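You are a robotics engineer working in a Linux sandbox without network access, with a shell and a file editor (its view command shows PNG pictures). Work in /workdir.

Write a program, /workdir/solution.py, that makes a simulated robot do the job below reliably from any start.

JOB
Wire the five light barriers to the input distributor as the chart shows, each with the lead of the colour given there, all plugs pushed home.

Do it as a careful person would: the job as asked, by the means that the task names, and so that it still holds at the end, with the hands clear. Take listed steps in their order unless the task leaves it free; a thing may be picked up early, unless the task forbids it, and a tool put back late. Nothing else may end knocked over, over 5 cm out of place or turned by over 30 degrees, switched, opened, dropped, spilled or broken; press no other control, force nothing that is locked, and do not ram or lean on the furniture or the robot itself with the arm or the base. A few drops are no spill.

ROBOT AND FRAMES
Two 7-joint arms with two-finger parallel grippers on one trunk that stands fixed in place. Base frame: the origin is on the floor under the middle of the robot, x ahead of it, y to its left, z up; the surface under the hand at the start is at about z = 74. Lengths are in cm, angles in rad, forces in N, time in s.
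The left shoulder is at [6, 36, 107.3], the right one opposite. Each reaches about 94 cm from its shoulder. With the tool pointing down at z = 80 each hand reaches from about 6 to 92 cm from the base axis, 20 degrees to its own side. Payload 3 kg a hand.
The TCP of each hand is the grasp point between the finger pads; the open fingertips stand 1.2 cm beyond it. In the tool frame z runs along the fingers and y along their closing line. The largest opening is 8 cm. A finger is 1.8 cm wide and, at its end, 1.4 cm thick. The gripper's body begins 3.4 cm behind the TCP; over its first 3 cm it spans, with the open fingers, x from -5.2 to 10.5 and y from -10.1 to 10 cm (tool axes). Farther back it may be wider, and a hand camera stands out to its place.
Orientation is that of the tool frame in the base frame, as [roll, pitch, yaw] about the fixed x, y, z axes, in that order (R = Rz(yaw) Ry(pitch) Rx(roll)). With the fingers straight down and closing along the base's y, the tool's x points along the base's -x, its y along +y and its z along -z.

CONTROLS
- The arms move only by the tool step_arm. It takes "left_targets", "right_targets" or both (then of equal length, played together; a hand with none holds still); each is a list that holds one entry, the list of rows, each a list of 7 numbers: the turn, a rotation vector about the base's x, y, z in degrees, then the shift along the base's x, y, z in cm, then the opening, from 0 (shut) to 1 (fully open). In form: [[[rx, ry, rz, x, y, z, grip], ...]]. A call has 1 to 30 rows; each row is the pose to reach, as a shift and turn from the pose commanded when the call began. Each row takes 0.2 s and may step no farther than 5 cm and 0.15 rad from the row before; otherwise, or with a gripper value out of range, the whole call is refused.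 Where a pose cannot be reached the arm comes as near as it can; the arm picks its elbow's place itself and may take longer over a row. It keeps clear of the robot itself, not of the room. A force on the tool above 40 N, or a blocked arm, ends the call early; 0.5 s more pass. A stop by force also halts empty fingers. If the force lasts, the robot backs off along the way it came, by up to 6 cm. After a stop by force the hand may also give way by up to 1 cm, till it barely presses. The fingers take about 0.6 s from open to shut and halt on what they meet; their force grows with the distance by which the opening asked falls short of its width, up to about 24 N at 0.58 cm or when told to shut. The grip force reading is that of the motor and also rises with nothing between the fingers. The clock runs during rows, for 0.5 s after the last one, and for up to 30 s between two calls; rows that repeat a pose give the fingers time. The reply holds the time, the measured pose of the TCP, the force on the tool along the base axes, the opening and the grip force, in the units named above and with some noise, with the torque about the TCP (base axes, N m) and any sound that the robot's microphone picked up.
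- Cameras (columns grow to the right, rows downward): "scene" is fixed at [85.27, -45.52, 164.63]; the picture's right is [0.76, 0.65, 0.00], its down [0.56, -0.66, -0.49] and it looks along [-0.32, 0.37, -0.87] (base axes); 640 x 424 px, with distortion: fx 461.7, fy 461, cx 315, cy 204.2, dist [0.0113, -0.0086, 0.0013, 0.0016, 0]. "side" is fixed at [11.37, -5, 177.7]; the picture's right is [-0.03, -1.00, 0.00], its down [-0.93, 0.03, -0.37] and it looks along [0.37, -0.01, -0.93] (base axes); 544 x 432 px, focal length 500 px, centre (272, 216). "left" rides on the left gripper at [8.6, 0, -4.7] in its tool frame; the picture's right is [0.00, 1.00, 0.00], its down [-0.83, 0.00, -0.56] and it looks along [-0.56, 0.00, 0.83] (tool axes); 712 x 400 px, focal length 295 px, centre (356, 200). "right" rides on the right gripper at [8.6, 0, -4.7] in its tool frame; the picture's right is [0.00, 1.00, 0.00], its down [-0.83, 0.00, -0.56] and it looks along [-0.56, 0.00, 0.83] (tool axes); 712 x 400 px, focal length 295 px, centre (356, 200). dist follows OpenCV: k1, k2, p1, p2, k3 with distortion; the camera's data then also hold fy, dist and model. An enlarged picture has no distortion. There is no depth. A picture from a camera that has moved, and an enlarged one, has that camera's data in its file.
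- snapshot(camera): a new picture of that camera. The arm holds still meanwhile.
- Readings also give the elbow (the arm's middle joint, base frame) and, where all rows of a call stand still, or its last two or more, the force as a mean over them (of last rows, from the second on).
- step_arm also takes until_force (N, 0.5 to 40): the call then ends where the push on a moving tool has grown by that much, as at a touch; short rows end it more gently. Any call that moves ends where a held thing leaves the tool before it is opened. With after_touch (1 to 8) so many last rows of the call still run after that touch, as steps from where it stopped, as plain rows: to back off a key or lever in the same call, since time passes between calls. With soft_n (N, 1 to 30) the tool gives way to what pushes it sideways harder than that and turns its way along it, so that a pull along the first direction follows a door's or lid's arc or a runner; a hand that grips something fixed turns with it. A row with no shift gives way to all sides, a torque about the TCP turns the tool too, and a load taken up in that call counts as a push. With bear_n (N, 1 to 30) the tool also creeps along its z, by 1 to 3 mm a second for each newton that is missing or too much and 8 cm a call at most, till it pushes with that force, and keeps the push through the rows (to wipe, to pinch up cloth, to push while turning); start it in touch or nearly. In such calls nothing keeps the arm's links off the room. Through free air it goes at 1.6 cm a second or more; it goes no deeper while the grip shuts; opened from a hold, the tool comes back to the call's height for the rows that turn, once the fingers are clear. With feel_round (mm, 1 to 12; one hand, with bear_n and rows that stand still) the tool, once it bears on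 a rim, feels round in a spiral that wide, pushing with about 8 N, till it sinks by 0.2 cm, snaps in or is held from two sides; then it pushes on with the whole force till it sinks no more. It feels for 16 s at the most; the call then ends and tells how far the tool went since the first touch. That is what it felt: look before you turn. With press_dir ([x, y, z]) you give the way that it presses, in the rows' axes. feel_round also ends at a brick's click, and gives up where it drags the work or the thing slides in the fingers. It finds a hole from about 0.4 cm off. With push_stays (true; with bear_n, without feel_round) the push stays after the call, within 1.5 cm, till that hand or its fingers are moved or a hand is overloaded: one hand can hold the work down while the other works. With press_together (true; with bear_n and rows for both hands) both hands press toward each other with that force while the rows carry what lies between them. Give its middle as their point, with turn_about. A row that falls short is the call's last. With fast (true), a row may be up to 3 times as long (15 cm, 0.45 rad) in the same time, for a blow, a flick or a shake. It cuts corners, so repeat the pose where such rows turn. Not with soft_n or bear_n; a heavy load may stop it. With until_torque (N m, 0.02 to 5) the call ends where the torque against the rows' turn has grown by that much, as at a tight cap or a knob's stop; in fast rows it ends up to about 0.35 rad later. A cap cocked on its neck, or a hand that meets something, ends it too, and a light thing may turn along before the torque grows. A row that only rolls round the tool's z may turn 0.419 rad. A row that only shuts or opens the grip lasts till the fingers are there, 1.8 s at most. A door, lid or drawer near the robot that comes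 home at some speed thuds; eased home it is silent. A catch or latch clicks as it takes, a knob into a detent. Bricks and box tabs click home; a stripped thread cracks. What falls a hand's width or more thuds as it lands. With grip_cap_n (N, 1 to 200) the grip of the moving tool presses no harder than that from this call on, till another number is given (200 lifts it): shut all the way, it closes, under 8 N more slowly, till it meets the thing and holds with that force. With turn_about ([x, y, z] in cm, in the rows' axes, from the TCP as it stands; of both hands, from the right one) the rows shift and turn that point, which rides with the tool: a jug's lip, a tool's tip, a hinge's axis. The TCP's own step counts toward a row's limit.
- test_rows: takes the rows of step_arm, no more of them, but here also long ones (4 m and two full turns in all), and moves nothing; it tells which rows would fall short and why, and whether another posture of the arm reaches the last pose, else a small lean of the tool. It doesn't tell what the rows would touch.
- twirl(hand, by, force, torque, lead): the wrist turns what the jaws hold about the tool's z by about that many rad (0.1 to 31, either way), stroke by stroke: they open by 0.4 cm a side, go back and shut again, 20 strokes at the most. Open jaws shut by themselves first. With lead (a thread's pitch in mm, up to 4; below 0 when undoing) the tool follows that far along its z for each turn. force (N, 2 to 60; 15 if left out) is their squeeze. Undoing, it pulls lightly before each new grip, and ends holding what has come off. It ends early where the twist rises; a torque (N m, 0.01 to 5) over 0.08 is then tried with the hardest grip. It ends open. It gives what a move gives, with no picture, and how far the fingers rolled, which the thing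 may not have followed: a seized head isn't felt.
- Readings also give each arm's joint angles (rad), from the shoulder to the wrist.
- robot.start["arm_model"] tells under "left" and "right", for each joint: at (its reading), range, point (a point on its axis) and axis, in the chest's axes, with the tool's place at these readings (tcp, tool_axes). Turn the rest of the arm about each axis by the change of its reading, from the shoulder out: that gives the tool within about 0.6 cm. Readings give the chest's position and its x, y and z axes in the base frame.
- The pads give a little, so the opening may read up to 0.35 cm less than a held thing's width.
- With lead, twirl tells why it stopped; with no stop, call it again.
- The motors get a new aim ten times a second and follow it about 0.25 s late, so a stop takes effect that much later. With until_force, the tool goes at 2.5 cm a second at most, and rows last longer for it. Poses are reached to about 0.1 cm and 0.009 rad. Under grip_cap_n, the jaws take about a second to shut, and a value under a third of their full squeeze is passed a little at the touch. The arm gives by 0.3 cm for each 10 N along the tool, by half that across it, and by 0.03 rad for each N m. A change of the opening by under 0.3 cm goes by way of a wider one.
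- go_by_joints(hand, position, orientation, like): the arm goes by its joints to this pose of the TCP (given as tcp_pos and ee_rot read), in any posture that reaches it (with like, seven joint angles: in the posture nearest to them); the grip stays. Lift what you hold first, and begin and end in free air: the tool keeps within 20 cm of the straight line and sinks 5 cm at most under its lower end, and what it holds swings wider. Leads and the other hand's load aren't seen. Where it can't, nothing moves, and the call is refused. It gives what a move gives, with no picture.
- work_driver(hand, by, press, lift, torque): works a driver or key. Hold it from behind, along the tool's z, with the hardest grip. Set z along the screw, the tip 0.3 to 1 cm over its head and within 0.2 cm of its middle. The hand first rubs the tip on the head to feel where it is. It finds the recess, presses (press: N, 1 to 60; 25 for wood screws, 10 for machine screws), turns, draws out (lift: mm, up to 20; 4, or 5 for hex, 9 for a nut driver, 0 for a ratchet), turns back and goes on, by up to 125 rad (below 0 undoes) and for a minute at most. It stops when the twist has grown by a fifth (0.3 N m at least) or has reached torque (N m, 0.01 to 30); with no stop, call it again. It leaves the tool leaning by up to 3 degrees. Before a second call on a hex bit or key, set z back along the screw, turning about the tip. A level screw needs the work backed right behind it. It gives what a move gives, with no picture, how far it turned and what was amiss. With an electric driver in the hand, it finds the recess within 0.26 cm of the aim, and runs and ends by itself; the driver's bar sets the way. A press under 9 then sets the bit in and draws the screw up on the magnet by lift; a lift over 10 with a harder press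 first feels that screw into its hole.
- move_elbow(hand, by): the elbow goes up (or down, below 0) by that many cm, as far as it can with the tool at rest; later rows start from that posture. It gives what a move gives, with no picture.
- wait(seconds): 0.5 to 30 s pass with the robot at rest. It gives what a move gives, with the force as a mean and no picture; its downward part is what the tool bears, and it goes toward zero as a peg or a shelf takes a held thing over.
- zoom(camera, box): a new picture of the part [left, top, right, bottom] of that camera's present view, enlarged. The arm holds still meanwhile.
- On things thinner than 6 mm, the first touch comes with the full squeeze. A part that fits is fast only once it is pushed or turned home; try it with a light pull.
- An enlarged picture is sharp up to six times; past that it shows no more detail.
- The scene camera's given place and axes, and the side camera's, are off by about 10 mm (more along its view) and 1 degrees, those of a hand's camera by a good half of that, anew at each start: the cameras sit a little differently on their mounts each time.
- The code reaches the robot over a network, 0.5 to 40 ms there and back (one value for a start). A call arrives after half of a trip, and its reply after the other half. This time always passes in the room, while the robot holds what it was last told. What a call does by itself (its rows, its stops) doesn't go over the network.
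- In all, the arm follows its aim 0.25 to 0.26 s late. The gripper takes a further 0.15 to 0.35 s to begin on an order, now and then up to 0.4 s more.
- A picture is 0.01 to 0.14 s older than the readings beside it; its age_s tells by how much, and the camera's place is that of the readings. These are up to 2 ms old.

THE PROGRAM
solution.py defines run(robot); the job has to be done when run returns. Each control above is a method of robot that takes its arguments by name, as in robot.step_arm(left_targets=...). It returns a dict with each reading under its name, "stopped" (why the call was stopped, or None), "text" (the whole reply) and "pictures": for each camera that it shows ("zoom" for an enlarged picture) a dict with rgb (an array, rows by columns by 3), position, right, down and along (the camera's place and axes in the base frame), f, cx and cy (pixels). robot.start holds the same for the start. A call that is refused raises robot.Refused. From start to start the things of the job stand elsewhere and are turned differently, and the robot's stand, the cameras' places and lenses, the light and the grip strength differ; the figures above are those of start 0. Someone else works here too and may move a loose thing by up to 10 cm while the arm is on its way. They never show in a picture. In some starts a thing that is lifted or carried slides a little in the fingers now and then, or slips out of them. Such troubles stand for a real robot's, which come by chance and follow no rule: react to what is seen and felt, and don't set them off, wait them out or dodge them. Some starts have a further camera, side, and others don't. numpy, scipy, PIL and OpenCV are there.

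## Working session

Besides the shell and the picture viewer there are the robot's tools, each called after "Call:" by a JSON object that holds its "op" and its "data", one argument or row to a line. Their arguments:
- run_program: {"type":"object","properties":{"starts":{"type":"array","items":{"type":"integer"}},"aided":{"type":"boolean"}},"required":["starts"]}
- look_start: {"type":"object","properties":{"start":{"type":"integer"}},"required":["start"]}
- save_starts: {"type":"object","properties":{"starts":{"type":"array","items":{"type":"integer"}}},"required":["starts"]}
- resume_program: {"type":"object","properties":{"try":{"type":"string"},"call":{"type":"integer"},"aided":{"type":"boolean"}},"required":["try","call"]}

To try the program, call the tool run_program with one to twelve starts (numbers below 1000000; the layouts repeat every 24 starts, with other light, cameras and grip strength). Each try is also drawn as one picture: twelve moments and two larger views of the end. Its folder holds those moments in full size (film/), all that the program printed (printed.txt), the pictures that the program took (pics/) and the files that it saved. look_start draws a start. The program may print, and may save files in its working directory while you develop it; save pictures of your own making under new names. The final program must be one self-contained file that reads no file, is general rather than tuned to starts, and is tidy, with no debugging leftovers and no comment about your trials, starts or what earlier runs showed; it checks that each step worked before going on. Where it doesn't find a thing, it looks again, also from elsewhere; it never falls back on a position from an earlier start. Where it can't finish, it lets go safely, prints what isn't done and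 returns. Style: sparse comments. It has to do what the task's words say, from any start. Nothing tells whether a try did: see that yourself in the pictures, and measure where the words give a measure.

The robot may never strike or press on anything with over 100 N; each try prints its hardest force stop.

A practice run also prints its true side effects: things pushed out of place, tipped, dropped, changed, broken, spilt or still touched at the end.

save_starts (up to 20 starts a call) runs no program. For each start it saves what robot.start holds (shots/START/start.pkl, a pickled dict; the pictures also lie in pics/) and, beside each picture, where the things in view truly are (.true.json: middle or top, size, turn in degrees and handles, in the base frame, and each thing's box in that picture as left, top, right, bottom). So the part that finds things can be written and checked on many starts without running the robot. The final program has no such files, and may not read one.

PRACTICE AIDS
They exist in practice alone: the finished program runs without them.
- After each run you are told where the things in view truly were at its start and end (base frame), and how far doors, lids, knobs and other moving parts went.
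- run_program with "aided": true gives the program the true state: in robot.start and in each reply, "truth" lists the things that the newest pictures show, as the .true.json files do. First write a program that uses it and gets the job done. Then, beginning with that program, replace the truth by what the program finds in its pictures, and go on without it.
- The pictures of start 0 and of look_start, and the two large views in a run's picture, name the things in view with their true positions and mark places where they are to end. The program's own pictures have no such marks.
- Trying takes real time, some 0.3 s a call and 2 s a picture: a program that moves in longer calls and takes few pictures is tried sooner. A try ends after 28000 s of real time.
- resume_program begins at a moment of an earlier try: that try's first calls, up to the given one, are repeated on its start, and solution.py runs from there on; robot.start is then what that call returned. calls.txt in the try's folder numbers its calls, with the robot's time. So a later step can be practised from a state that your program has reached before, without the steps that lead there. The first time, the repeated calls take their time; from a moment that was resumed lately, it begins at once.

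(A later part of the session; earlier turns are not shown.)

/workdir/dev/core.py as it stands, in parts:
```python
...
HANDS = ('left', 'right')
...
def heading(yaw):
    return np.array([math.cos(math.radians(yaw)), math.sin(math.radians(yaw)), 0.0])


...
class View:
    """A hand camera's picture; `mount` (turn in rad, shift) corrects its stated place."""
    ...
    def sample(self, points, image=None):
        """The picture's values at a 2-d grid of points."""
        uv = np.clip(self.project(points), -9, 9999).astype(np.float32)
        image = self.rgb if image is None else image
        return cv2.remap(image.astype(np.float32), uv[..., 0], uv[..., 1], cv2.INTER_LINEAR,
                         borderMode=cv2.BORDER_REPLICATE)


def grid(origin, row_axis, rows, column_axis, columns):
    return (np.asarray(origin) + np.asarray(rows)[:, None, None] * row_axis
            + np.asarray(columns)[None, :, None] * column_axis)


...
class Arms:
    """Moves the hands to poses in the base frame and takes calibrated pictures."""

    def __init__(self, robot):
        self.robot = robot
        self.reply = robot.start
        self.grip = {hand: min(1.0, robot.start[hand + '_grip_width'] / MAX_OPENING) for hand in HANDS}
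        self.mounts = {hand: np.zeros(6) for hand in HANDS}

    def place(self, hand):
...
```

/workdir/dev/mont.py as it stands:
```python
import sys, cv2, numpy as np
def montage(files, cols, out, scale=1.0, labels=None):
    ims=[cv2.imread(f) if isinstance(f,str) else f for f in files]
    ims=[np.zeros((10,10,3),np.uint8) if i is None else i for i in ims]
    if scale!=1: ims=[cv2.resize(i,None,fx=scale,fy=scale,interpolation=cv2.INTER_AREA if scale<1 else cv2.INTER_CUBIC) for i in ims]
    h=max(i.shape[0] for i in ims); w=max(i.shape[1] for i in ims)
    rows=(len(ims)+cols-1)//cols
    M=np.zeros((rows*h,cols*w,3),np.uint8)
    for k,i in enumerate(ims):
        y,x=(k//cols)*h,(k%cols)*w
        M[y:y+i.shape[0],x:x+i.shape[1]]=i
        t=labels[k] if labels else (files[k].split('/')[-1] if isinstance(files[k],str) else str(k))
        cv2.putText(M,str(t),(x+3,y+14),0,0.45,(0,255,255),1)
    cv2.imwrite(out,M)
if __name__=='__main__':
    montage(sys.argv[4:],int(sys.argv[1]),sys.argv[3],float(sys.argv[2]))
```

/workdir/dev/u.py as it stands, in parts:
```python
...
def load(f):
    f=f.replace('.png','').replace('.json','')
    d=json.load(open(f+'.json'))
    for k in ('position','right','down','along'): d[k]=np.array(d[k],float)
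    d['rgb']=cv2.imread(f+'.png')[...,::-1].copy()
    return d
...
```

View /workdir/view/a.png

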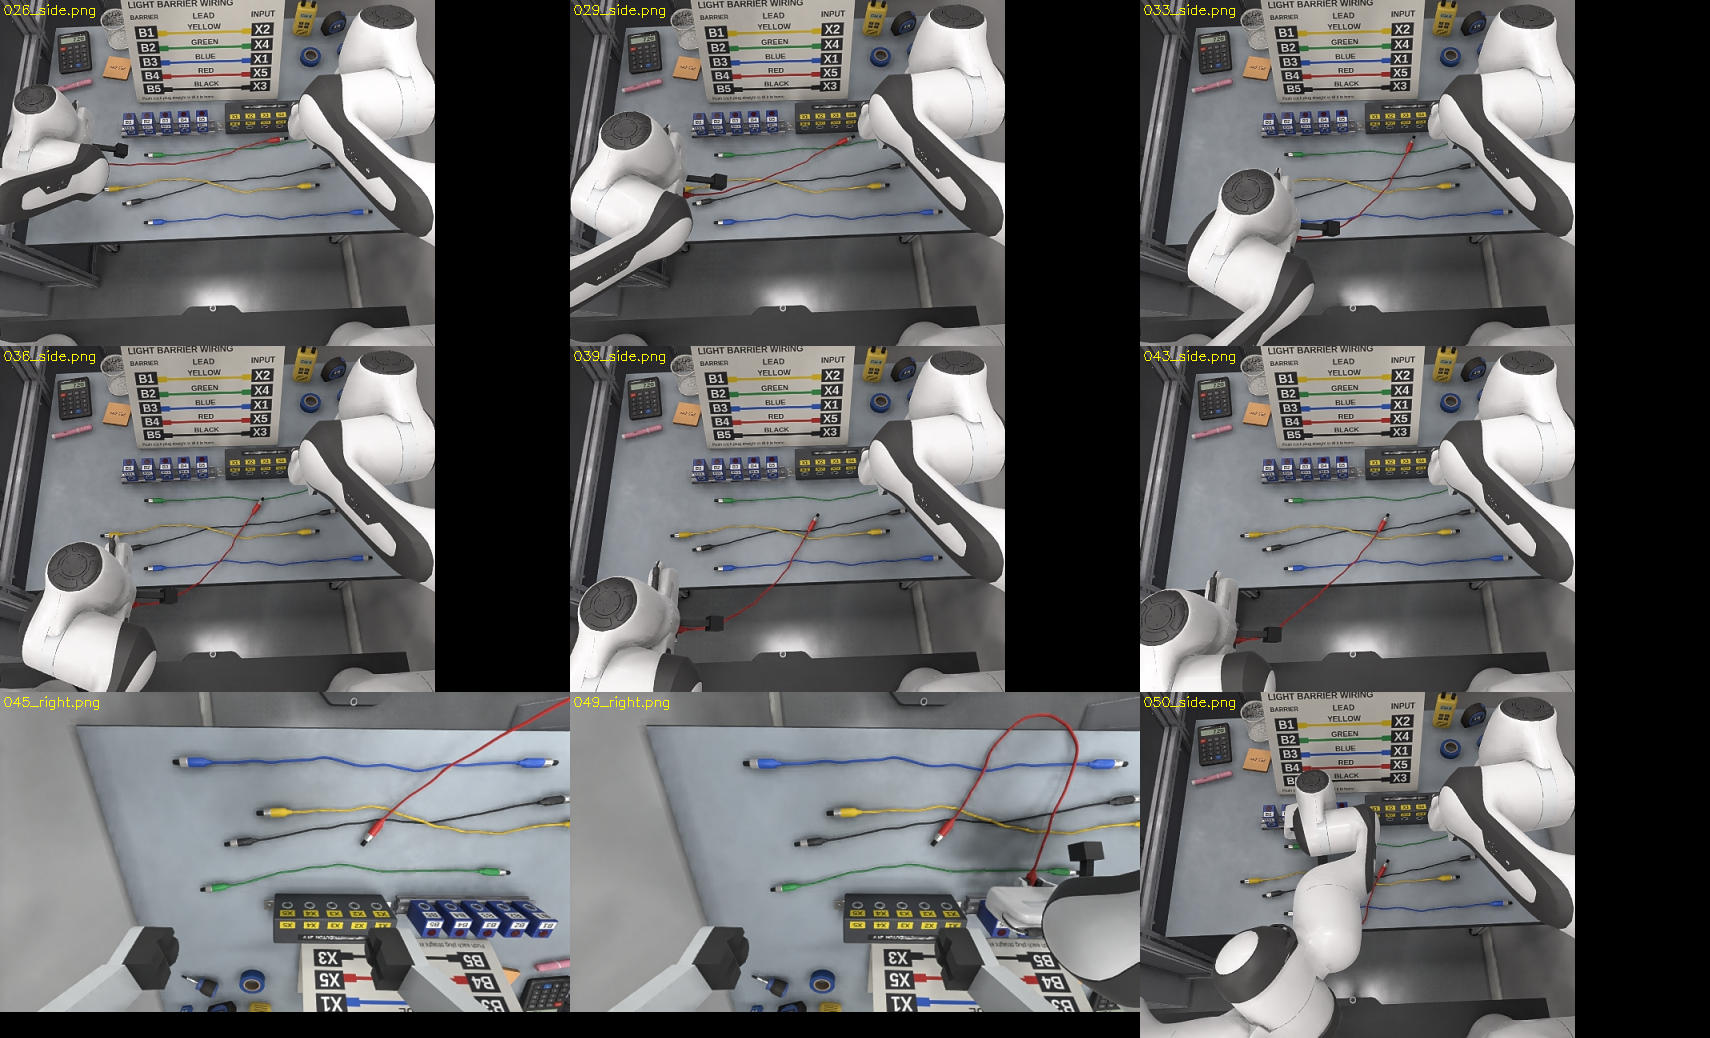

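```bash
cd /workdir; python3 - <<'E'
import sys,time,pickle; sys.path.insert(0,'dev')
from u import *
from core import *
S={}
for i in range(28):
    d=pickle.load(open(f'shots/{i}/start.pkl','rb'))
    for h in HANDS:
        im=d['pictures'][h]['rgb'].astype(float)
        T=json.load(open(f'shots/{i}/pics/000_{h}.true.json'))['things']
        for t in T:
            if 'plug' in t['name'] and 'box' in t:
                l,tp,r,b=t['box']
                if r-l<35 or l<5 or r>706 or tp<3 or b>270: continue
                left=t['centre'][1]>0
                u=int(l+(r-l)*(0.38 if left else 0.62)); v=(tp+b)//2
                c=np.median(im[v-2:v+3,u-3:u+4].reshape(-1,3),0)
                bg=np.median(im[max(v-30,0):v+30,max(u-40,0):u+40].reshape(-1,3),0)
                S.setdefault(t['name'],[]).append([*(c/bg),*bg])
for k,v in S.items():
    v=np.array(v); print(k,len(v),np.percentile(v[:,:3],5,axis=0),np.median(v,0),np.percentile(v[:,:3],95,axis=0))
ims=[]
for d,c in (('005_start1',(79.9,-4.3)),('005_start6',(65.5,-4.2)),('005_start9',(70.2,-9.2)),('005_start17',(75.6,0.9))):
    xs=np.arange(c[0]+15,c[0]-40,-0.15); ys=np.arange(c[1]+65,c[1]-65,-0.15)
    G=grid([0,0,74],heading(0),xs,heading(90),ys)
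    L=View(load(f'runs/{d}/pics/002_left')).sample(G);R=View(load(f'runs/{d}/pics/003_right')).sample(G)
    im=np.where((G[...,1]>c[1])[...,None],L,R).astype(np.uint8)[...,::-1].copy()
    for k in range(-60,61,10): cv2.putText(im,str(k),(int((65-k)/0.15)-8,360),0,0.4,(0,255,255),1); cv2.line(im,(int((65-k)/0.15),335),(int((65-k)/0.15),348),(0,255,255))
    for k in range(-10,40,10): cv2.putText(im,'_'+str(k),(0,int((15+k)/0.15)),0,0.4,(0,255,255),1)
    ims.append(im)
ims.append(cv2.resize(cv2.imread('shots/2/pics/000_scene.png')[0:170,100:520],None,fx=2,fy=2))
ims.append(cv2.resize(cv2.imread('shots/6/pics/000_scene.png')[40:210,120:540],None,fx=2,fy=2))
montage(ims,2,'view/a.png')
E
```

```text
green plug 75 [0.41 0.85 0.49] [  0.49   0.97   0.56 146.   152.   155.  ] [0.6  1.19 0.71]
red plug 72 [1.08 0.35 0.32] [  1.24   0.45   0.43 147.5  150.5  155.  ] [1.64 0.62 0.59]
yellow plug 60 [1.34 1.09 0.31] [  1.47   1.23   0.39 145.   149.5  152.  ] [1.85 1.58 0.52]
black plug 51 [0.38 0.36 0.36] [  0.49   0.46   0.46 143.   150.   158.  ] [0.58 0.56 0.54]
blue plug 36 [0.38 0.59 1.08] [  0.48   0.69   1.2  140.   144.5  155.  ] [0.56 0.75 1.27]
```

View /workdir/view/a.png

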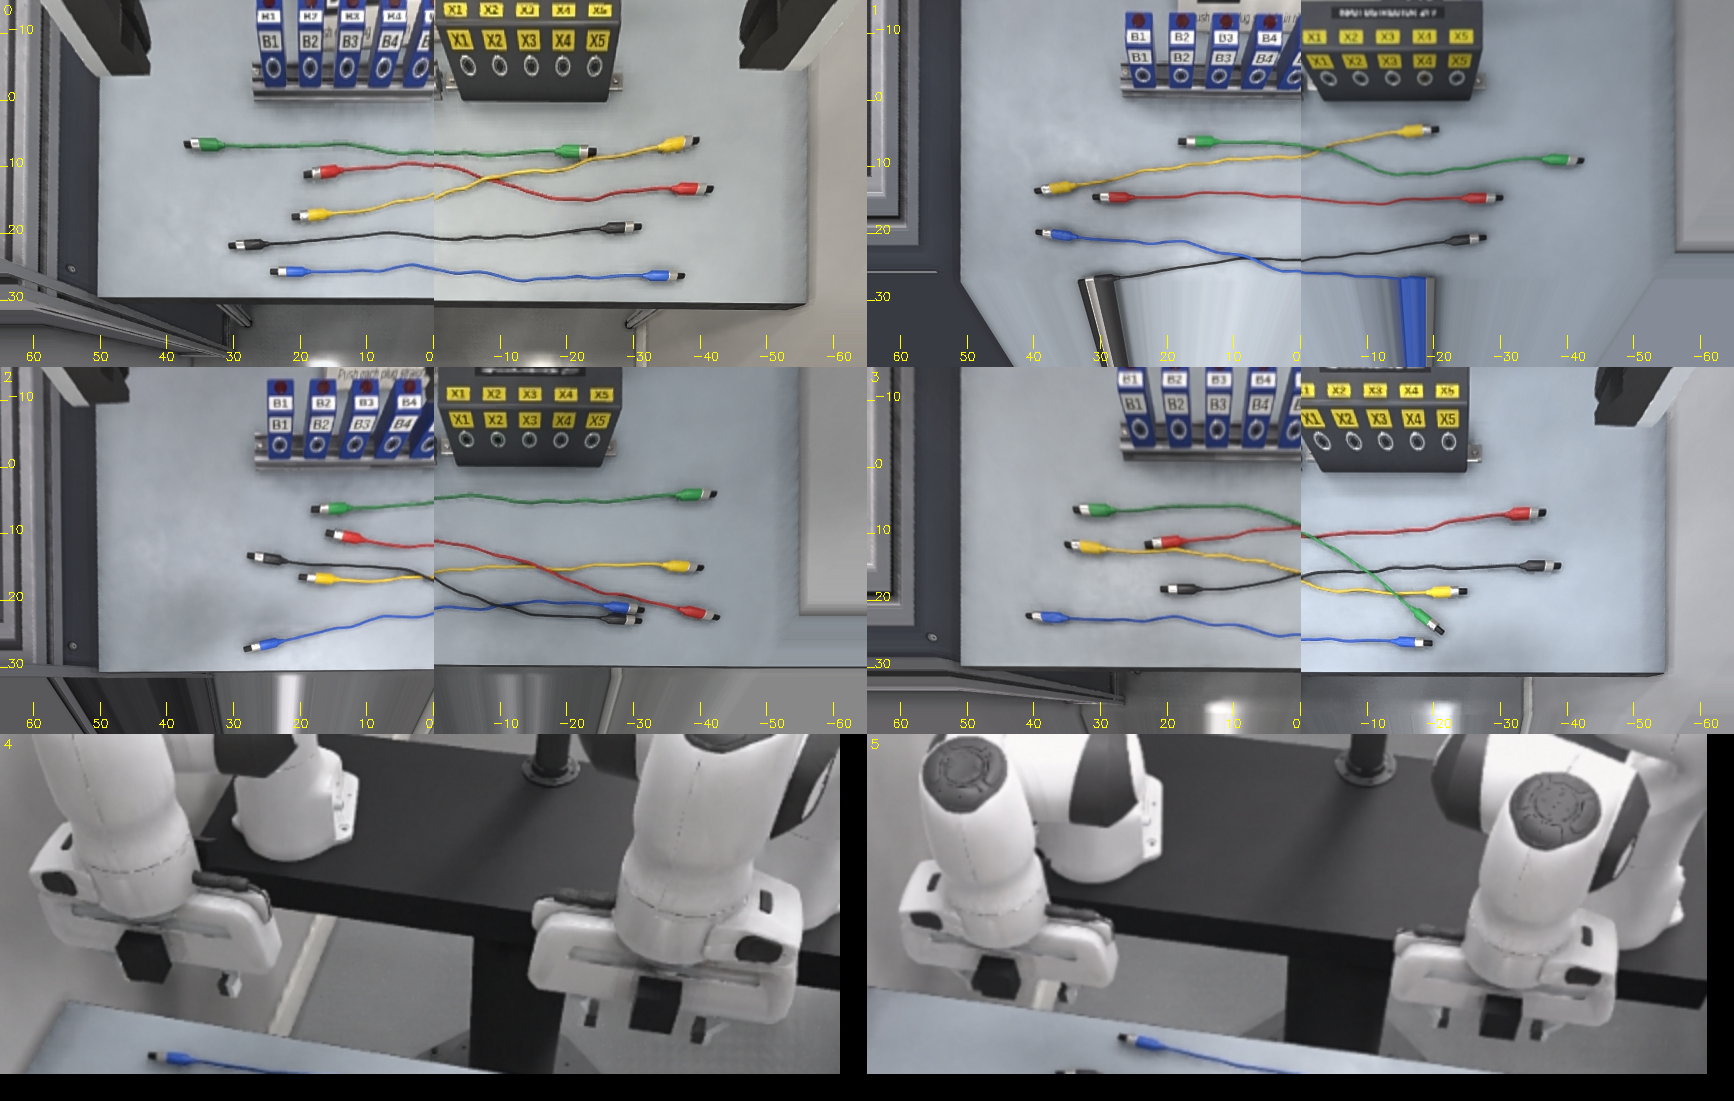

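```bash
cd /workdir && ls -la . src dev runs | head -120 && cat dev/build.sh && cat src/a_head.py src/b_sockets.py src/m_robot.py
```

```text
.:
total 56
drwxr-xr-x  9 agent agent  4096 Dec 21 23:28 .
drwxr-xr-x 22 root  root   4096 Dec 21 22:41 ..
drwxr-xr-x  2 agent agent  4096 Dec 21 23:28 dev
drwxr-xr-x  2 agent agent  4096 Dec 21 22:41 pics
drwxr-xr-x 14 agent agent  4096 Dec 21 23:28 runs
drwxr-xr-x 30 agent agent  4096 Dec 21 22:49 shots
-rw-r--r--  1 agent agent 16824 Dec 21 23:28 solution.py
drwxr-xr-x  2 agent agent  4096 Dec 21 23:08 src
drwxr-xr-x  3 agent agent  4096 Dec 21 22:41 start0
drwxr-xr-x  2 agent agent  4096 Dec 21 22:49 view

dev:
total 60
drwxr-xr-x 2 agent agent  4096 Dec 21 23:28 .
drwxr-xr-x 9 agent agent  4096 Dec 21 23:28 ..
-rw-r--r-- 1 agent agent  1851 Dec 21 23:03 base.py
-rwxr-xr-x 1 agent agent   223 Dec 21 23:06 build.sh
-rw-r--r-- 1 agent agent 13594 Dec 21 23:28 core.py
-rw-r--r-- 1 agent agent  1518 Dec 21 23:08 e1.py
-rw-r--r-- 1 agent agent  1343 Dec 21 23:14 e2.py
-rw-r--r-- 1 agent agent   848 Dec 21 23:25 e3.py
-rw-r--r-- 1 agent agent  1555 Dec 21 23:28 e4.py
-rw-r--r-- 1 agent agent  1675 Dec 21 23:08 exp_common.py
-rw-r--r-- 1 agent agent   894 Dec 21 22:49 mont.py
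-rw-r--r-- 1 agent agent  1700 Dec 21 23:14 u.py

runs:
total 56
drwxr-xr-x 14 agent agent 4096 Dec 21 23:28 .
drwxr-xr-x  9 agent agent 4096 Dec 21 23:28 ..
drwxr-xr-x  4 agent agent 4096 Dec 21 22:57 003_start0
drwxr-xr-x  4 agent agent 4096 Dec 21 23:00 004_start0
drwxr-xr-x  4 agent agent 4096 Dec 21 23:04 005_start1
drwxr-xr-x  4 agent agent 4096 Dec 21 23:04 005_start12
drwxr-xr-x  4 agent agent 4096 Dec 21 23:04 005_start17
drwxr-xr-x  4 agent agent 4096 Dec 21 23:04 005_start5
drwxr-xr-x  4 agent agent 4096 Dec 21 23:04 005_start6
drwxr-xr-x  4 agent agent 4096 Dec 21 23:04 005_start9
drwxr-xr-x  4 agent agent 4096 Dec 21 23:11 006_start0
drwxr-xr-x  4 agent agent 4096 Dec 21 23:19 007_start0
drwxr-xr-x  4 agent agent 4096 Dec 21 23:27 008_start1
drwxr-xr-x  4 agent agent 4096 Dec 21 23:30 009_start0

src:
total 28
drwxr-xr-x 2 agent agent 4096 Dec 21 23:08 .
drwxr-xr-x 9 agent agent 4096 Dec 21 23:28 ..
-rw-r--r-- 1 agent agent 3221 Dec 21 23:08 a_head.py
-rw-r--r-- 1 agent agent 5958 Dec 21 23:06 b_sockets.py
-rw-r--r-- 1 agent agent 4415 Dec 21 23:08 m_robot.py
#!/bin/bash
cd /workdir; cat src/[a-y]_*.py > dev/core.py
if [ -n "$1" ]; then cat dev/core.py "$@" > solution.py; else cat dev/core.py src/z_run.py > solution.py; fi
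python3 -m py_compile solution.py && rm -rf __pycache__
"""Wires five light barriers to the input distributor as the wiring chart shows."""
import itertools
import math

import cv2
import numpy as np
from scipy import ndimage
from scipy.optimize import least_squares, linear_sum_assignment
from scipy.spatial.transform import Rotation

# Lengths are in cm, angles in degrees unless named otherwise.
TABLE = 74.0
SOCKET_HEIGHT = 3.8
RING_RADIUS = 0.88
MAX_OPENING = 8.0
CAMERA_PLACE = np.array([8.6, 0.0, -4.7])
CAMERA_TILT = 34.2
HANDS = ('left', 'right')
UP = np.array([0.0, 0.0, 1.0])
FINGERS_DOWN = np.diag([-1.0, 1.0, -1.0])


def turn(axis, degrees):
    return Rotation.from_euler(axis, degrees, degrees=True).as_matrix()


def tool_axes(yaw=0.0, pitch=0.0, roll=0.0):
    """Fingers down; the hand camera looks toward `yaw`, a negative pitch raises its gaze."""
    return turn('z', yaw) @ turn('y', pitch) @ turn('x', roll) @ FINGERS_DOWN


def heading(yaw):
    return np.array([math.cos(math.radians(yaw)), math.sin(math.radians(yaw)), 0.0])


def yaw_of(vector):
    return math.degrees(math.atan2(vector[1], vector[0]))


def wrap(degrees):
    return (degrees + 180.0) % 360.0 - 180.0


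def unit(vector):
    return vector / np.linalg.norm(vector, axis=-1, keepdims=True)


class View:
    """A hand camera's picture; `mount` (turn in rad, shift) corrects its stated place."""

    def __init__(self, picture, mount=None):
        mount = np.zeros(6) if mount is None else mount
        stated = np.column_stack([picture['right'], picture['down'], picture['along']])
        self.picture = picture
        self.axes = stated @ Rotation.from_rotvec(mount[:3]).as_matrix()
        self.place = np.asarray(picture['position']) + stated @ mount[3:]
        self.f = picture['f']
        self.centre = np.array([picture['cx'], picture['cy']]) - 0.5
        self.rgb = picture['rgb']

    def project(self, points):
        local = (np.asarray(points) - self.place) @ self.axes
        return self.centre + self.f * local[..., :2] / np.maximum(local[..., 2:], 1e-3)

    def ray(self, pixels):
        xy = (np.asarray(pixels, float) - self.centre) / self.f
        return unit(np.concatenate([xy, np.ones_like(xy[..., :1])], -1) @ self.axes.T)

    def on_plane(self, pixels, point, normal):
        rays = self.ray(pixels)
        return self.place + rays * (((point - self.place) @ normal) / (rays @ normal))[..., None]

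    def shows(self, points, margin=2):
        uv = self.project(points)
        height, width = self.rgb.shape[:2]
        return ((uv[..., 0] > margin) & (uv[..., 0] < width - 1 - margin)
                & (uv[..., 1] > margin) & (uv[..., 1] < height - 1 - margin))

    def sample(self, points, image=None):
        """The picture's values at a 2-d grid of points."""
        uv = np.clip(self.project(points), -9, 9999).astype(np.float32)
        image = self.rgb if image is None else image
        return cv2.remap(image.astype(np.float32), uv[..., 0], uv[..., 1], cv2.INTER_LINEAR,
                         borderMode=cv2.BORDER_REPLICATE)


def grid(origin, row_axis, rows, column_axis, columns):
    return (np.asarray(origin) + np.asarray(rows)[:, None, None] * row_axis
            + np.asarray(columns)[None, :, None] * column_axis)


# ---------------------------------------------------------------- sockets

class Row:
    """Five sockets side by side, listed from the robot's left to its right."""

    def __init__(self, centre, yaw, pitch):
        self.centre, self.yaw, self.pitch = np.array(centre, float), float(yaw), float(pitch)
        self.inward = heading(yaw)
        self.leftward = heading(yaw + 90)
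        self.sockets = self.centre + np.outer(np.arange(2, -3, -1), self.leftward) * pitch


def ring_candidates(view):
    """Likely socket rings as rows of x, y, match and blueness of the housing."""
    step, level = 0.1, TABLE + SOCKET_HEIGHT
    offsets = np.arange(-13, 14) * step
    radius = np.hypot(*np.meshgrid(offsets, offsets))
    pattern = np.exp(-((radius - RING_RADIUS) / 0.15) ** 2) + 0.35 * np.exp(-((radius - 0.55) / 0.1) ** 2)
    light = np.sqrt(view.rgb.min(axis=2).astype(np.float32) + 4)
    ys, zs = np.arange(-55, 50, step), np.arange(-2.4, 2.41, step)
    ahead, left = heading(0), heading(90)
    found = []
    for x in np.arange(view.place[0] + 10, 100, 2.0):
        points = grid([x, 0, level], UP, zs, left, ys)
        match = cv2.matchTemplate(view.sample(points, light), pattern.astype(np.float32), cv2.TM_CCOEFF_NORMED)
        peaks = (match > 0.4) & (match == ndimage.maximum_filter(match, 15))
        for i, j in zip(*np.nonzero(peaks)):
            point = points[i + 13, j + 13]
            if not view.shows(point, 10):
                continue
            housing = view.sample(grid(point, UP, [-1.25, 1.2], left, [-0.7, 0, 0.7])).mean(axis=(0, 1))
            place = view.on_plane(view.project(point), level * UP, UP)
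            if abs((place - point) @ ahead) < 2.5:
                found.append([place[0], place[1], match[i, j], (housing[2] - housing[0]) / (housing.sum() + 10)])
    kept = []
    for candidate in sorted(found, key=lambda c: -c[2]):
        if all(math.dist(candidate[:2], other[:2]) > 1.5 for other in kept):
            kept.append(candidate)
    return np.array(kept[:60]).reshape(-1, 4)


def find_row(view, blue):
    """The barriers' row (blue housings) or the distributor's, roughly; None if it isn't seen whole."""
    rings = ring_candidates(view)
    rings = rings[(rings[:, 3] > 0.16) == blue]
    best, best_score = None, 2.5
    for first, last in itertools.permutations(rings[:, :2], 2):
        span = first - last
        if not (13 < np.linalg.norm(span) < 26 and abs(wrap(yaw_of(span) - 90)) < 30):
            continue
        expected = first - np.outer(np.arange(5) / 4, span)
        distance = np.linalg.norm(expected[:, None] - rings[None, :, :2], axis=2)
        if distance.min(axis=1).max() > 0.6:
            continue
        members = rings[distance.argmin(axis=1)]
        if members[:, 2].sum() > best_score:
            best_score = members[:, 2].sum()
            best = Row([*members[:, :2].mean(axis=0), TABLE + SOCKET_HEIGHT], yaw_of(span) - 90,
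                       np.linalg.norm(span) / 4)
    return best


def ring_pixel(view, row, guess):
    """The exact pixel of the middle of the ring near `guess`, or None."""
    step = 0.05
    offsets = np.arange(-26, 27) * step
    radius = np.hypot(*np.meshgrid(offsets, offsets))
    pattern = np.exp(-((radius - RING_RADIUS) / 0.13) ** 2) + 0.35 * np.exp(-((radius - 0.55) / 0.08) ** 2)
    light = np.sqrt(view.rgb.min(axis=2).astype(np.float32) + 4)
    wide = np.arange(-62, 63) * step
    points = grid(guess, UP, wide, row.leftward, wide)
    match = cv2.matchTemplate(view.sample(points, light), pattern.astype(np.float32), cv2.TM_CCOEFF_NORMED)
    i, j = np.unravel_index(match.argmax(), match.shape)
    centre = points[i + 26, j + 26]
    if match[i, j] < 0.45 or not view.shows(centre, 25):
        return None
    angles = np.linspace(0, 2 * np.pi, 48, endpoint=False)
    spokes = np.outer(np.cos(angles), row.leftward) + np.outer(np.sin(angles), UP)
    radii = np.arange(0.66, 1.2, 0.01)
    design = np.column_stack([np.cos(angles), np.sin(angles), np.ones(48)])
    for _ in range(2):
        profile = view.sample(centre + spokes[:, None] * radii[None, :, None], light)
        weight = np.clip(profile - (0.5 * profile.max(1) + 0.5 * profile.min(1))[:, None], 0, None) + 1e-6
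        ridge = (weight * radii).sum(1) / weight.sum(1)
        fit = least_squares(lambda p: design @ p - ridge, [0, 0, RING_RADIUS], loss='soft_l1', f_scale=0.02)
        centre = centre + fit.x[0] * row.leftward + fit.x[1] * UP
    return view.project(centre) if np.median(np.abs(fit.fun)) < 0.035 else None


def adjust(sightings, rows, mounts):
    """Fits both rows and both camera mounts to sightings of (hand, picture, row name, index, pixel)."""
    def unpack(p):
        return ({name: Row(p[5 * k:5 * k + 3], p[5 * k + 3], p[5 * k + 4]) for k, name in enumerate(rows)},
                {hand: p[10 + 6 * k:16 + 6 * k] for k, hand in enumerate(HANDS)})

    def misfit(p):
        new_rows, new_mounts = unpack(p)
        views, errors = {}, []
        for hand, picture, name, index, pixel in sightings:
            if id(picture) not in views:
                views[id(picture)] = View(picture, new_mounts[hand])
            errors.append((views[id(picture)].project(new_rows[name].sockets[index]) - pixel) / 0.3)
        errors += [mount / np.repeat([0.015, 0.8], 3) for mount in new_mounts.values()]
        errors += [[(row.centre[2] - TABLE - SOCKET_HEIGHT) / 0.5] for row in new_rows.values()]
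        return np.concatenate(errors)

    start = np.concatenate([[*row.centre, row.yaw, row.pitch] for row in rows.values()]
                           + [mounts[hand] for hand in HANDS])
    scale = np.concatenate([np.ones(10), np.tile(np.repeat([0.02, 1.0], 3), 2)])
    fit = least_squares(misfit, least_squares(misfit, start, x_scale=scale).x, x_scale=scale,
                        loss='soft_l1', f_scale=2.0)
    return (*unpack(fit.x), 0.3 * float(np.median(np.abs(fit.fun[:2 * len(sightings)]))))


# ---------------------------------------------------------------- arms

class Arms:
    """Moves the hands to poses in the base frame and takes calibrated pictures."""

    def __init__(self, robot):
        self.robot = robot
        self.reply = robot.start
        self.grip = {hand: min(1.0, robot.start[hand + '_grip_width'] / MAX_OPENING) for hand in HANDS}
        self.mounts = {hand: np.zeros(6) for hand in HANDS}

    def place(self, hand):
        return np.array(self.reply[hand + '_tcp_pos'], float)

    def axes(self, hand):
        return Rotation.from_euler('xyz', self.reply[hand + '_ee_rot']).as_matrix()

    def force(self, hand):
        return np.array(self.reply[hand + '_ft_force'], float)

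    def opening(self, hand):
        return self.reply[hand + '_grip_width']

    def rows(self, hand, poses, step):
        origin, origin_axes = self.place(hand), self.axes(hand)
        place, axes, rows = origin, origin_axes, []
        for goal, goal_axes in poses:
            goal = place if goal is None else np.asarray(goal, float)
            goal_axes = axes if goal_axes is None else goal_axes
            twist = Rotation.from_matrix(goal_axes @ axes.T).as_rotvec()
            count = max(1, math.ceil(np.linalg.norm(goal - place) / step), math.ceil(np.linalg.norm(twist) / 0.14))
            for part in np.arange(1, count + 1) / count:
                turned = Rotation.from_rotvec(twist * part).as_matrix() @ axes @ origin_axes.T
                rows.append([*Rotation.from_matrix(turned).as_rotvec(degrees=True),
                             *(place + (goal - place) * part - origin), self.grip[hand]])
            place, axes = goal, goal_axes
        return rows

    def move_both(self, paths, step=4.0, rest=0, **options):
        """Takes each hand through its list of (place, axes); returns why it stopped, if it did."""
        plans = {hand: self.rows(hand, poses, step) for hand, poses in paths.items()}
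        count = max(map(len, plans.values())) + rest
        plans = {hand: np.array(rows + rows[-1:] * (count - len(rows))) for hand, rows in plans.items()}
        for first in range(0, count, 30):
            targets = {}
            for hand, rows in plans.items():
                part = rows[first:first + 30].copy()
                if first:
                    done = rows[first - 1]
                    undo = Rotation.from_rotvec(done[:3], degrees=True).inv()
                    part[:, :3] = (Rotation.from_rotvec(part[:, :3], degrees=True) * undo).as_rotvec(degrees=True)
                    part[:, 3:6] -= done[3:6]
                targets[hand + '_targets'] = [part.tolist()]
            self.reply = self.robot.step_arm(**targets, **options)
            if self.reply['stopped']:
                break
        return self.reply['stopped']

    def move(self, hand, place=None, axes=None, opening=None, **options):
        if opening is not None:
            self.grip[hand] = opening / MAX_OPENING
        return self.move_both({hand: [(place, axes)]}, **options)

    def settle(self, hand, place, axes, tolerance=0.05):
        """Corrects what is left of the way after a move."""
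        for _ in range(3):
            tilt = Rotation.from_matrix(axes @ self.axes(hand).T).magnitude()
            if np.linalg.norm(place - self.place(hand)) < tolerance and tilt < 0.008:
                break
            self.move(hand, place, axes)

    def look(self, hand):
        return View(self.robot.snapshot(camera=hand)['pictures'][hand], self.mounts[hand])

    def look_closely(self, hand, view, points):
        """An enlarged picture of the part of `view` that holds the points."""
        height, width = view.rgb.shape[:2]
        uv = view.project(np.reshape(points, (-1, 3)))
        size = np.array([width, height]) * np.clip((np.ptp(uv, axis=0) / [width, height]).max(), 1 / 6, 1)
        corner = np.clip((uv.min(0) + uv.max(0) - size) / 2, 0, [width, height] - size)
        box = [int(v) for v in (*corner, *(corner + size))]
        return View(self.robot.zoom(camera=hand, box=box)['pictures']['zoom'], self.mounts[hand])


def viewing_place(point, axes, distance, below=0.0):
    """Where the TCP goes for its camera to see `point` at that distance, `below` degrees under its axis."""
    angle = math.radians(CAMERA_TILT + below)
    return point - axes @ (CAMERA_PLACE + distance * np.array([-math.sin(angle), 0, math.cos(angle)]))
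```

```bash
cd /workdir && cat dev/exp_common.py dev/u.py dev/mont.py && cat shots/0/pics/000_scene.true.json | head -150
```

```text
def brief(a, h, tag=''):
    r = a.reply
    print(tag, r['clock'], r[h + '_tcp_pos'], r[h + '_ee_rot'], 'F', r[h + '_ft_force'], 'T', r[h + '_torque'], 'w', r[h + '_grip_width'], r[h + '_grip_force'], r['stopped'],
          [l for l in r['text'].split('\n') if not l.startswith(('left', 'right', 'chest', 'clock'))])
def tplugs(a, colour):
    T = a.reply.get('truth') or a.robot.start['truth']
    return [t for t in T if t['name'] == colour + ' plug']
def calib(a):
    a.move_both({'left': [([50, 13, 102], tool_axes(0, -14))], 'right': [([50, -19, 102], tool_axes(0, -14))]}, rest=1)
    own = {'left': 'barriers', 'right': 'inputs'}
    rows = {own[h]: find_row(a.look(h), h == 'left') for h in HANDS}
    S = []
    for yaw, pitch, roll, dist in [(0, -15, 0, 30), (28, -8, 0, 23), (0, 0, 16, 22), (-28, -8, 0, 23), (0, 4, -16, 22), (0, -15, 0, 20)]:
        paths = {}
        for h in HANDS:
            R = tool_axes(rows[own[h]].yaw + yaw, pitch, roll)
            paths[h] = [(viewing_place(rows[own[h]].centre, R, dist, 4), R)]
        a.move_both(paths, rest=2)
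        for h in HANDS:
            v = a.look(h)
            print(h, a.place(h) - paths[h][0][0], a.reply[h + '_joint angles'])
            row = rows[own[h]]
            for k, s in enumerate(row.sockets):
                px = ring_pixel(v, row, s)
                if px is not None: S.append((h, v.picture, own[h], k, px))
        rows, a.mounts, err = adjust(S, rows, a.mounts)
        print(len(S), round(err, 3), [(r.centre.round(2), round(r.yaw, 2), round(r.pitch, 3)) for r in rows.values()], {h: (np.degrees(m[:3]).round(2), m[3:].round(2)) for h, m in a.mounts.items()})
    return rows
import json, cv2, numpy as np, sys, glob, os
sys.path.insert(0,'/workdir/dev'); sys.path.insert(0,'/workdir')
from mont import montage
np.set_printoptions(precision=2,suppress=True,linewidth=170)
def load(f):
    f=f.replace('.png','').replace('.json','')
    d=json.load(open(f+'.json'))
    for k in ('position','right','down','along'): d[k]=np.array(d[k],float)
    d['rgb']=cv2.imread(f+'.png')[...,::-1].copy()
    return d
def ray(p,u,v):
    d=p['along']+p['right']*(u-p['cx'])/p['f']+p['down']*(v-p['cy'])/p['f']
    return d/np.linalg.norm(d)
def tri(obs):
    A=np.zeros((3,3));b=np.zeros(3)
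    for p,u,v in obs:
        d=ray(p,u,v);M=np.eye(3)-np.outer(d,d);A+=M;b+=M@p['position']
    return np.linalg.solve(A,b)
def onz(p,u,v,z):
    d=ray(p,u,v);return p['position']+d*(z-p['position'][2])/d[2]
def onx(p,u,v,x):
    d=ray(p,u,v);return p['position']+d*(x-p['position'][0])/d[0]
def lastrun(): return sorted(glob.glob('/workdir/runs/*'),key=lambda s:int(os.path.basename(s).split('_')[0]))[-1]
def tool_from_pic(p):
    A=np.column_stack([p['right'],p['down'],p['along']])
    a=np.radians(34.25)
    T=np.column_stack([[0,1,0],[-np.cos(a),0,-np.sin(a)],[-np.sin(a),0,np.cos(a)]])
    R=A@T.T
    return p['position']-R@np.array([8.6,0,-4.7]),R
PROFILE=[(0,0.35),(0.15,0.45),(1.2,0.45),(1.2,0.75),(2.4,0.75),(4.9,0.75),(5.3,0.45),(6.1,0.32)]
def draw_plug(v,im,tip,d,col=(0,0,255),sc=1):
    e1=np.cross(d,[0,0,1.]);e1/=np.linalg.norm(e1);e2=np.cross(d,e1)
    a=np.linspace(0,2*np.pi,60)
    for s,r in PROFILE:
        P=tip-s*d+r*(np.outer(np.cos(a),e1)+np.outer(np.sin(a),e2))
        cv2.polylines(im,[(((v.project(P)+0.5)*sc-0.5)*16).astype(np.int32)],True,col,1,cv2.LINE_AA,4)
import sys, cv2, numpy as np
def montage(files, cols, out, scale=1.0, labels=None):
    ims=[cv2.imread(f) if isinstance(f,str) else f for f in files]
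    ims=[np.zeros((10,10,3),np.uint8) if i is None else i for i in ims]
    if scale!=1: ims=[cv2.resize(i,None,fx=scale,fy=scale,interpolation=cv2.INTER_AREA if scale<1 else cv2.INTER_CUBIC) for i in ims]
    h=max(i.shape[0] for i in ims); w=max(i.shape[1] for i in ims)
    rows=(len(ims)+cols-1)//cols
    M=np.zeros((rows*h,cols*w,3),np.uint8)
    for k,i in enumerate(ims):
        y,x=(k//cols)*h,(k%cols)*w
        M[y:y+i.shape[0],x:x+i.shape[1]]=i
        t=labels[k] if labels else (files[k].split('/')[-1] if isinstance(files[k],str) else str(k))
        cv2.putText(M,str(t),(x+3,y+14),0,0.45,(0,255,255),1)
    cv2.imwrite(out,M)
if __name__=='__main__':
    montage(sys.argv[4:],int(sys.argv[1]),sys.argv[3],float(sys.argv[2]))
{"time_s": 0.0, "things": [{"name": "yellow lead", "centre": [49.6, -2.3, 74.4], "corners": [[49.7, 21.7, 74.7], [49.7, 21.7, 74.7], [48.1, -26.4, 74.7], [48.1, -26.4, 74.7]], "top_z": 74.8, "box": [241, 126, 384, 258]}, {"name": "yellow plug", "centre": [49.5, 24.9, 74.7], "size": [1.5, 1.5, 5.3], "yaw": 3.0, "tilt": 90, "foot_top_z": [73.8, 75.6], "box": [383, 110, 398, 128]}, {"name": "yellow plug", "centre": [48.2, -29.6, 74.7], "size": [1.5, 1.5, 5.3], "yaw": -178.0, "tilt": 90, "foot_top_z": [73.8, 75.6], "box": [220, 257, 242, 281]}, {"name": "green lead", "centre": [60.8, -14.4, 74.3], "corners": [[63.2, -38.7, 74.7], [59.0, 9.9, 74.7], [59.0, 9.9, 74.7], [63.2, -38.7, 74.7]], "top_z": 74.8, "box": [252, 177, 386, 352]}, {"name": "green plug", "centre": [59.2, 13.2, 74.7], "size": [1.5, 1.5, 5.3], "yaw": -3.0, "tilt": 90, "foot_top_z": [73.8, 75.6], "box": [385, 161, 403, 178]}, {"name": "green plug", "centre": [63.3, -41.9, 74.7], "size": [1.5, 1.5, 5.3], "yaw": -178.0, "tilt": 90, "foot_top_z": [73.8, 75.6], "box": [227, 351, 252, 379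]}, {"name": "blue lead", "centre": [40.1, -14.9, 74.3], "corners": [[40.1, -39.3, 74.7], [39.7, 9.5, 74.7], [39.7, 9.5, 74.7], [40.1, -39.3, 74.7]], "top_z": 74.8, "box": [169, 135, 322, 279]}, {"name": "blue plug", "centre": [39.7, 12.7, 74.7], "size": [1.5, 1.5, 5.3], "yaw": 0.0, "tilt": 90, "foot_top_z": [73.8, 75.6], "box": [320, 119, 338, 136]}, {"name": "blue plug", "centre": [40.2, -42.6, 74.7], "size": [1.5, 1.5, 5.3], "yaw": -180.0, "tilt": 90, "foot_top_z": [73.8, 75.6], "box": [145, 278, 171, 302]}, {"name": "red lead", "centre": [62.6, 4.7, 74.3], "corners": [[62.7, -19.7, 74.7], [62.7, 29.2, 74.7], [62.7, 29.2, 74.7], [62.7, -19.7, 74.7]], "top_z": 74.8, "box": [315, 135, 445, 279]}, {"name": "red plug", "centre": [62.8, 32.4, 74.7], "size": [1.5, 1.5, 5.3], "yaw": 179.0, "tilt": 90, "foot_top_z": [73.8, 75.6], "box": [444, 120, 460, 137]}, {"name": "red plug", "centre": [62.5, -22.9, 74.7], "size": [1.5, 1.5, 5.3], "yaw": -3.0, "tilt": 90, "foot_top_z": [73.8, 75.6], "box": [292, 278, 316, 300]}, {"name": "black lead", "centre": [50.2, -8.4, 74.3], "corners": [[53.3, -32.6, 74.7], [46.0, 15.5, 74.7], [46.0, 15.5, 74.7], [53.3, -32.6, 74.7]], "top_z": 74.8, "box": [237, 133, 357, 296]}, {"name": "black plug", "centre": [45.5, 18.7, 74.7], "size": [1.5, 1.5, 5.3], "yaw": 9.0, "tilt": 90, "foot_top_z": [73.8, 75.6], "box": [355, 116, 369, 134]}, {"name": "black plug", "centre": [53.8, -35.8, 74.7], "size": [1.5, 1.5, 5.3], "yaw": -171.0, "tilt": 90, "foot_top_z": [73.8, 75.6], "box": [217, 295, 239, 322]}, {"name": "wiring chart", "centre": [86.1, -2.7, 87.3], "size": [42.0, 19.3, 26.5], "yaw": -91.0, "tilt": 0, "foot_top_z": [74.0, 100.5], "box": [354, 169, 597, 411]}]}
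```

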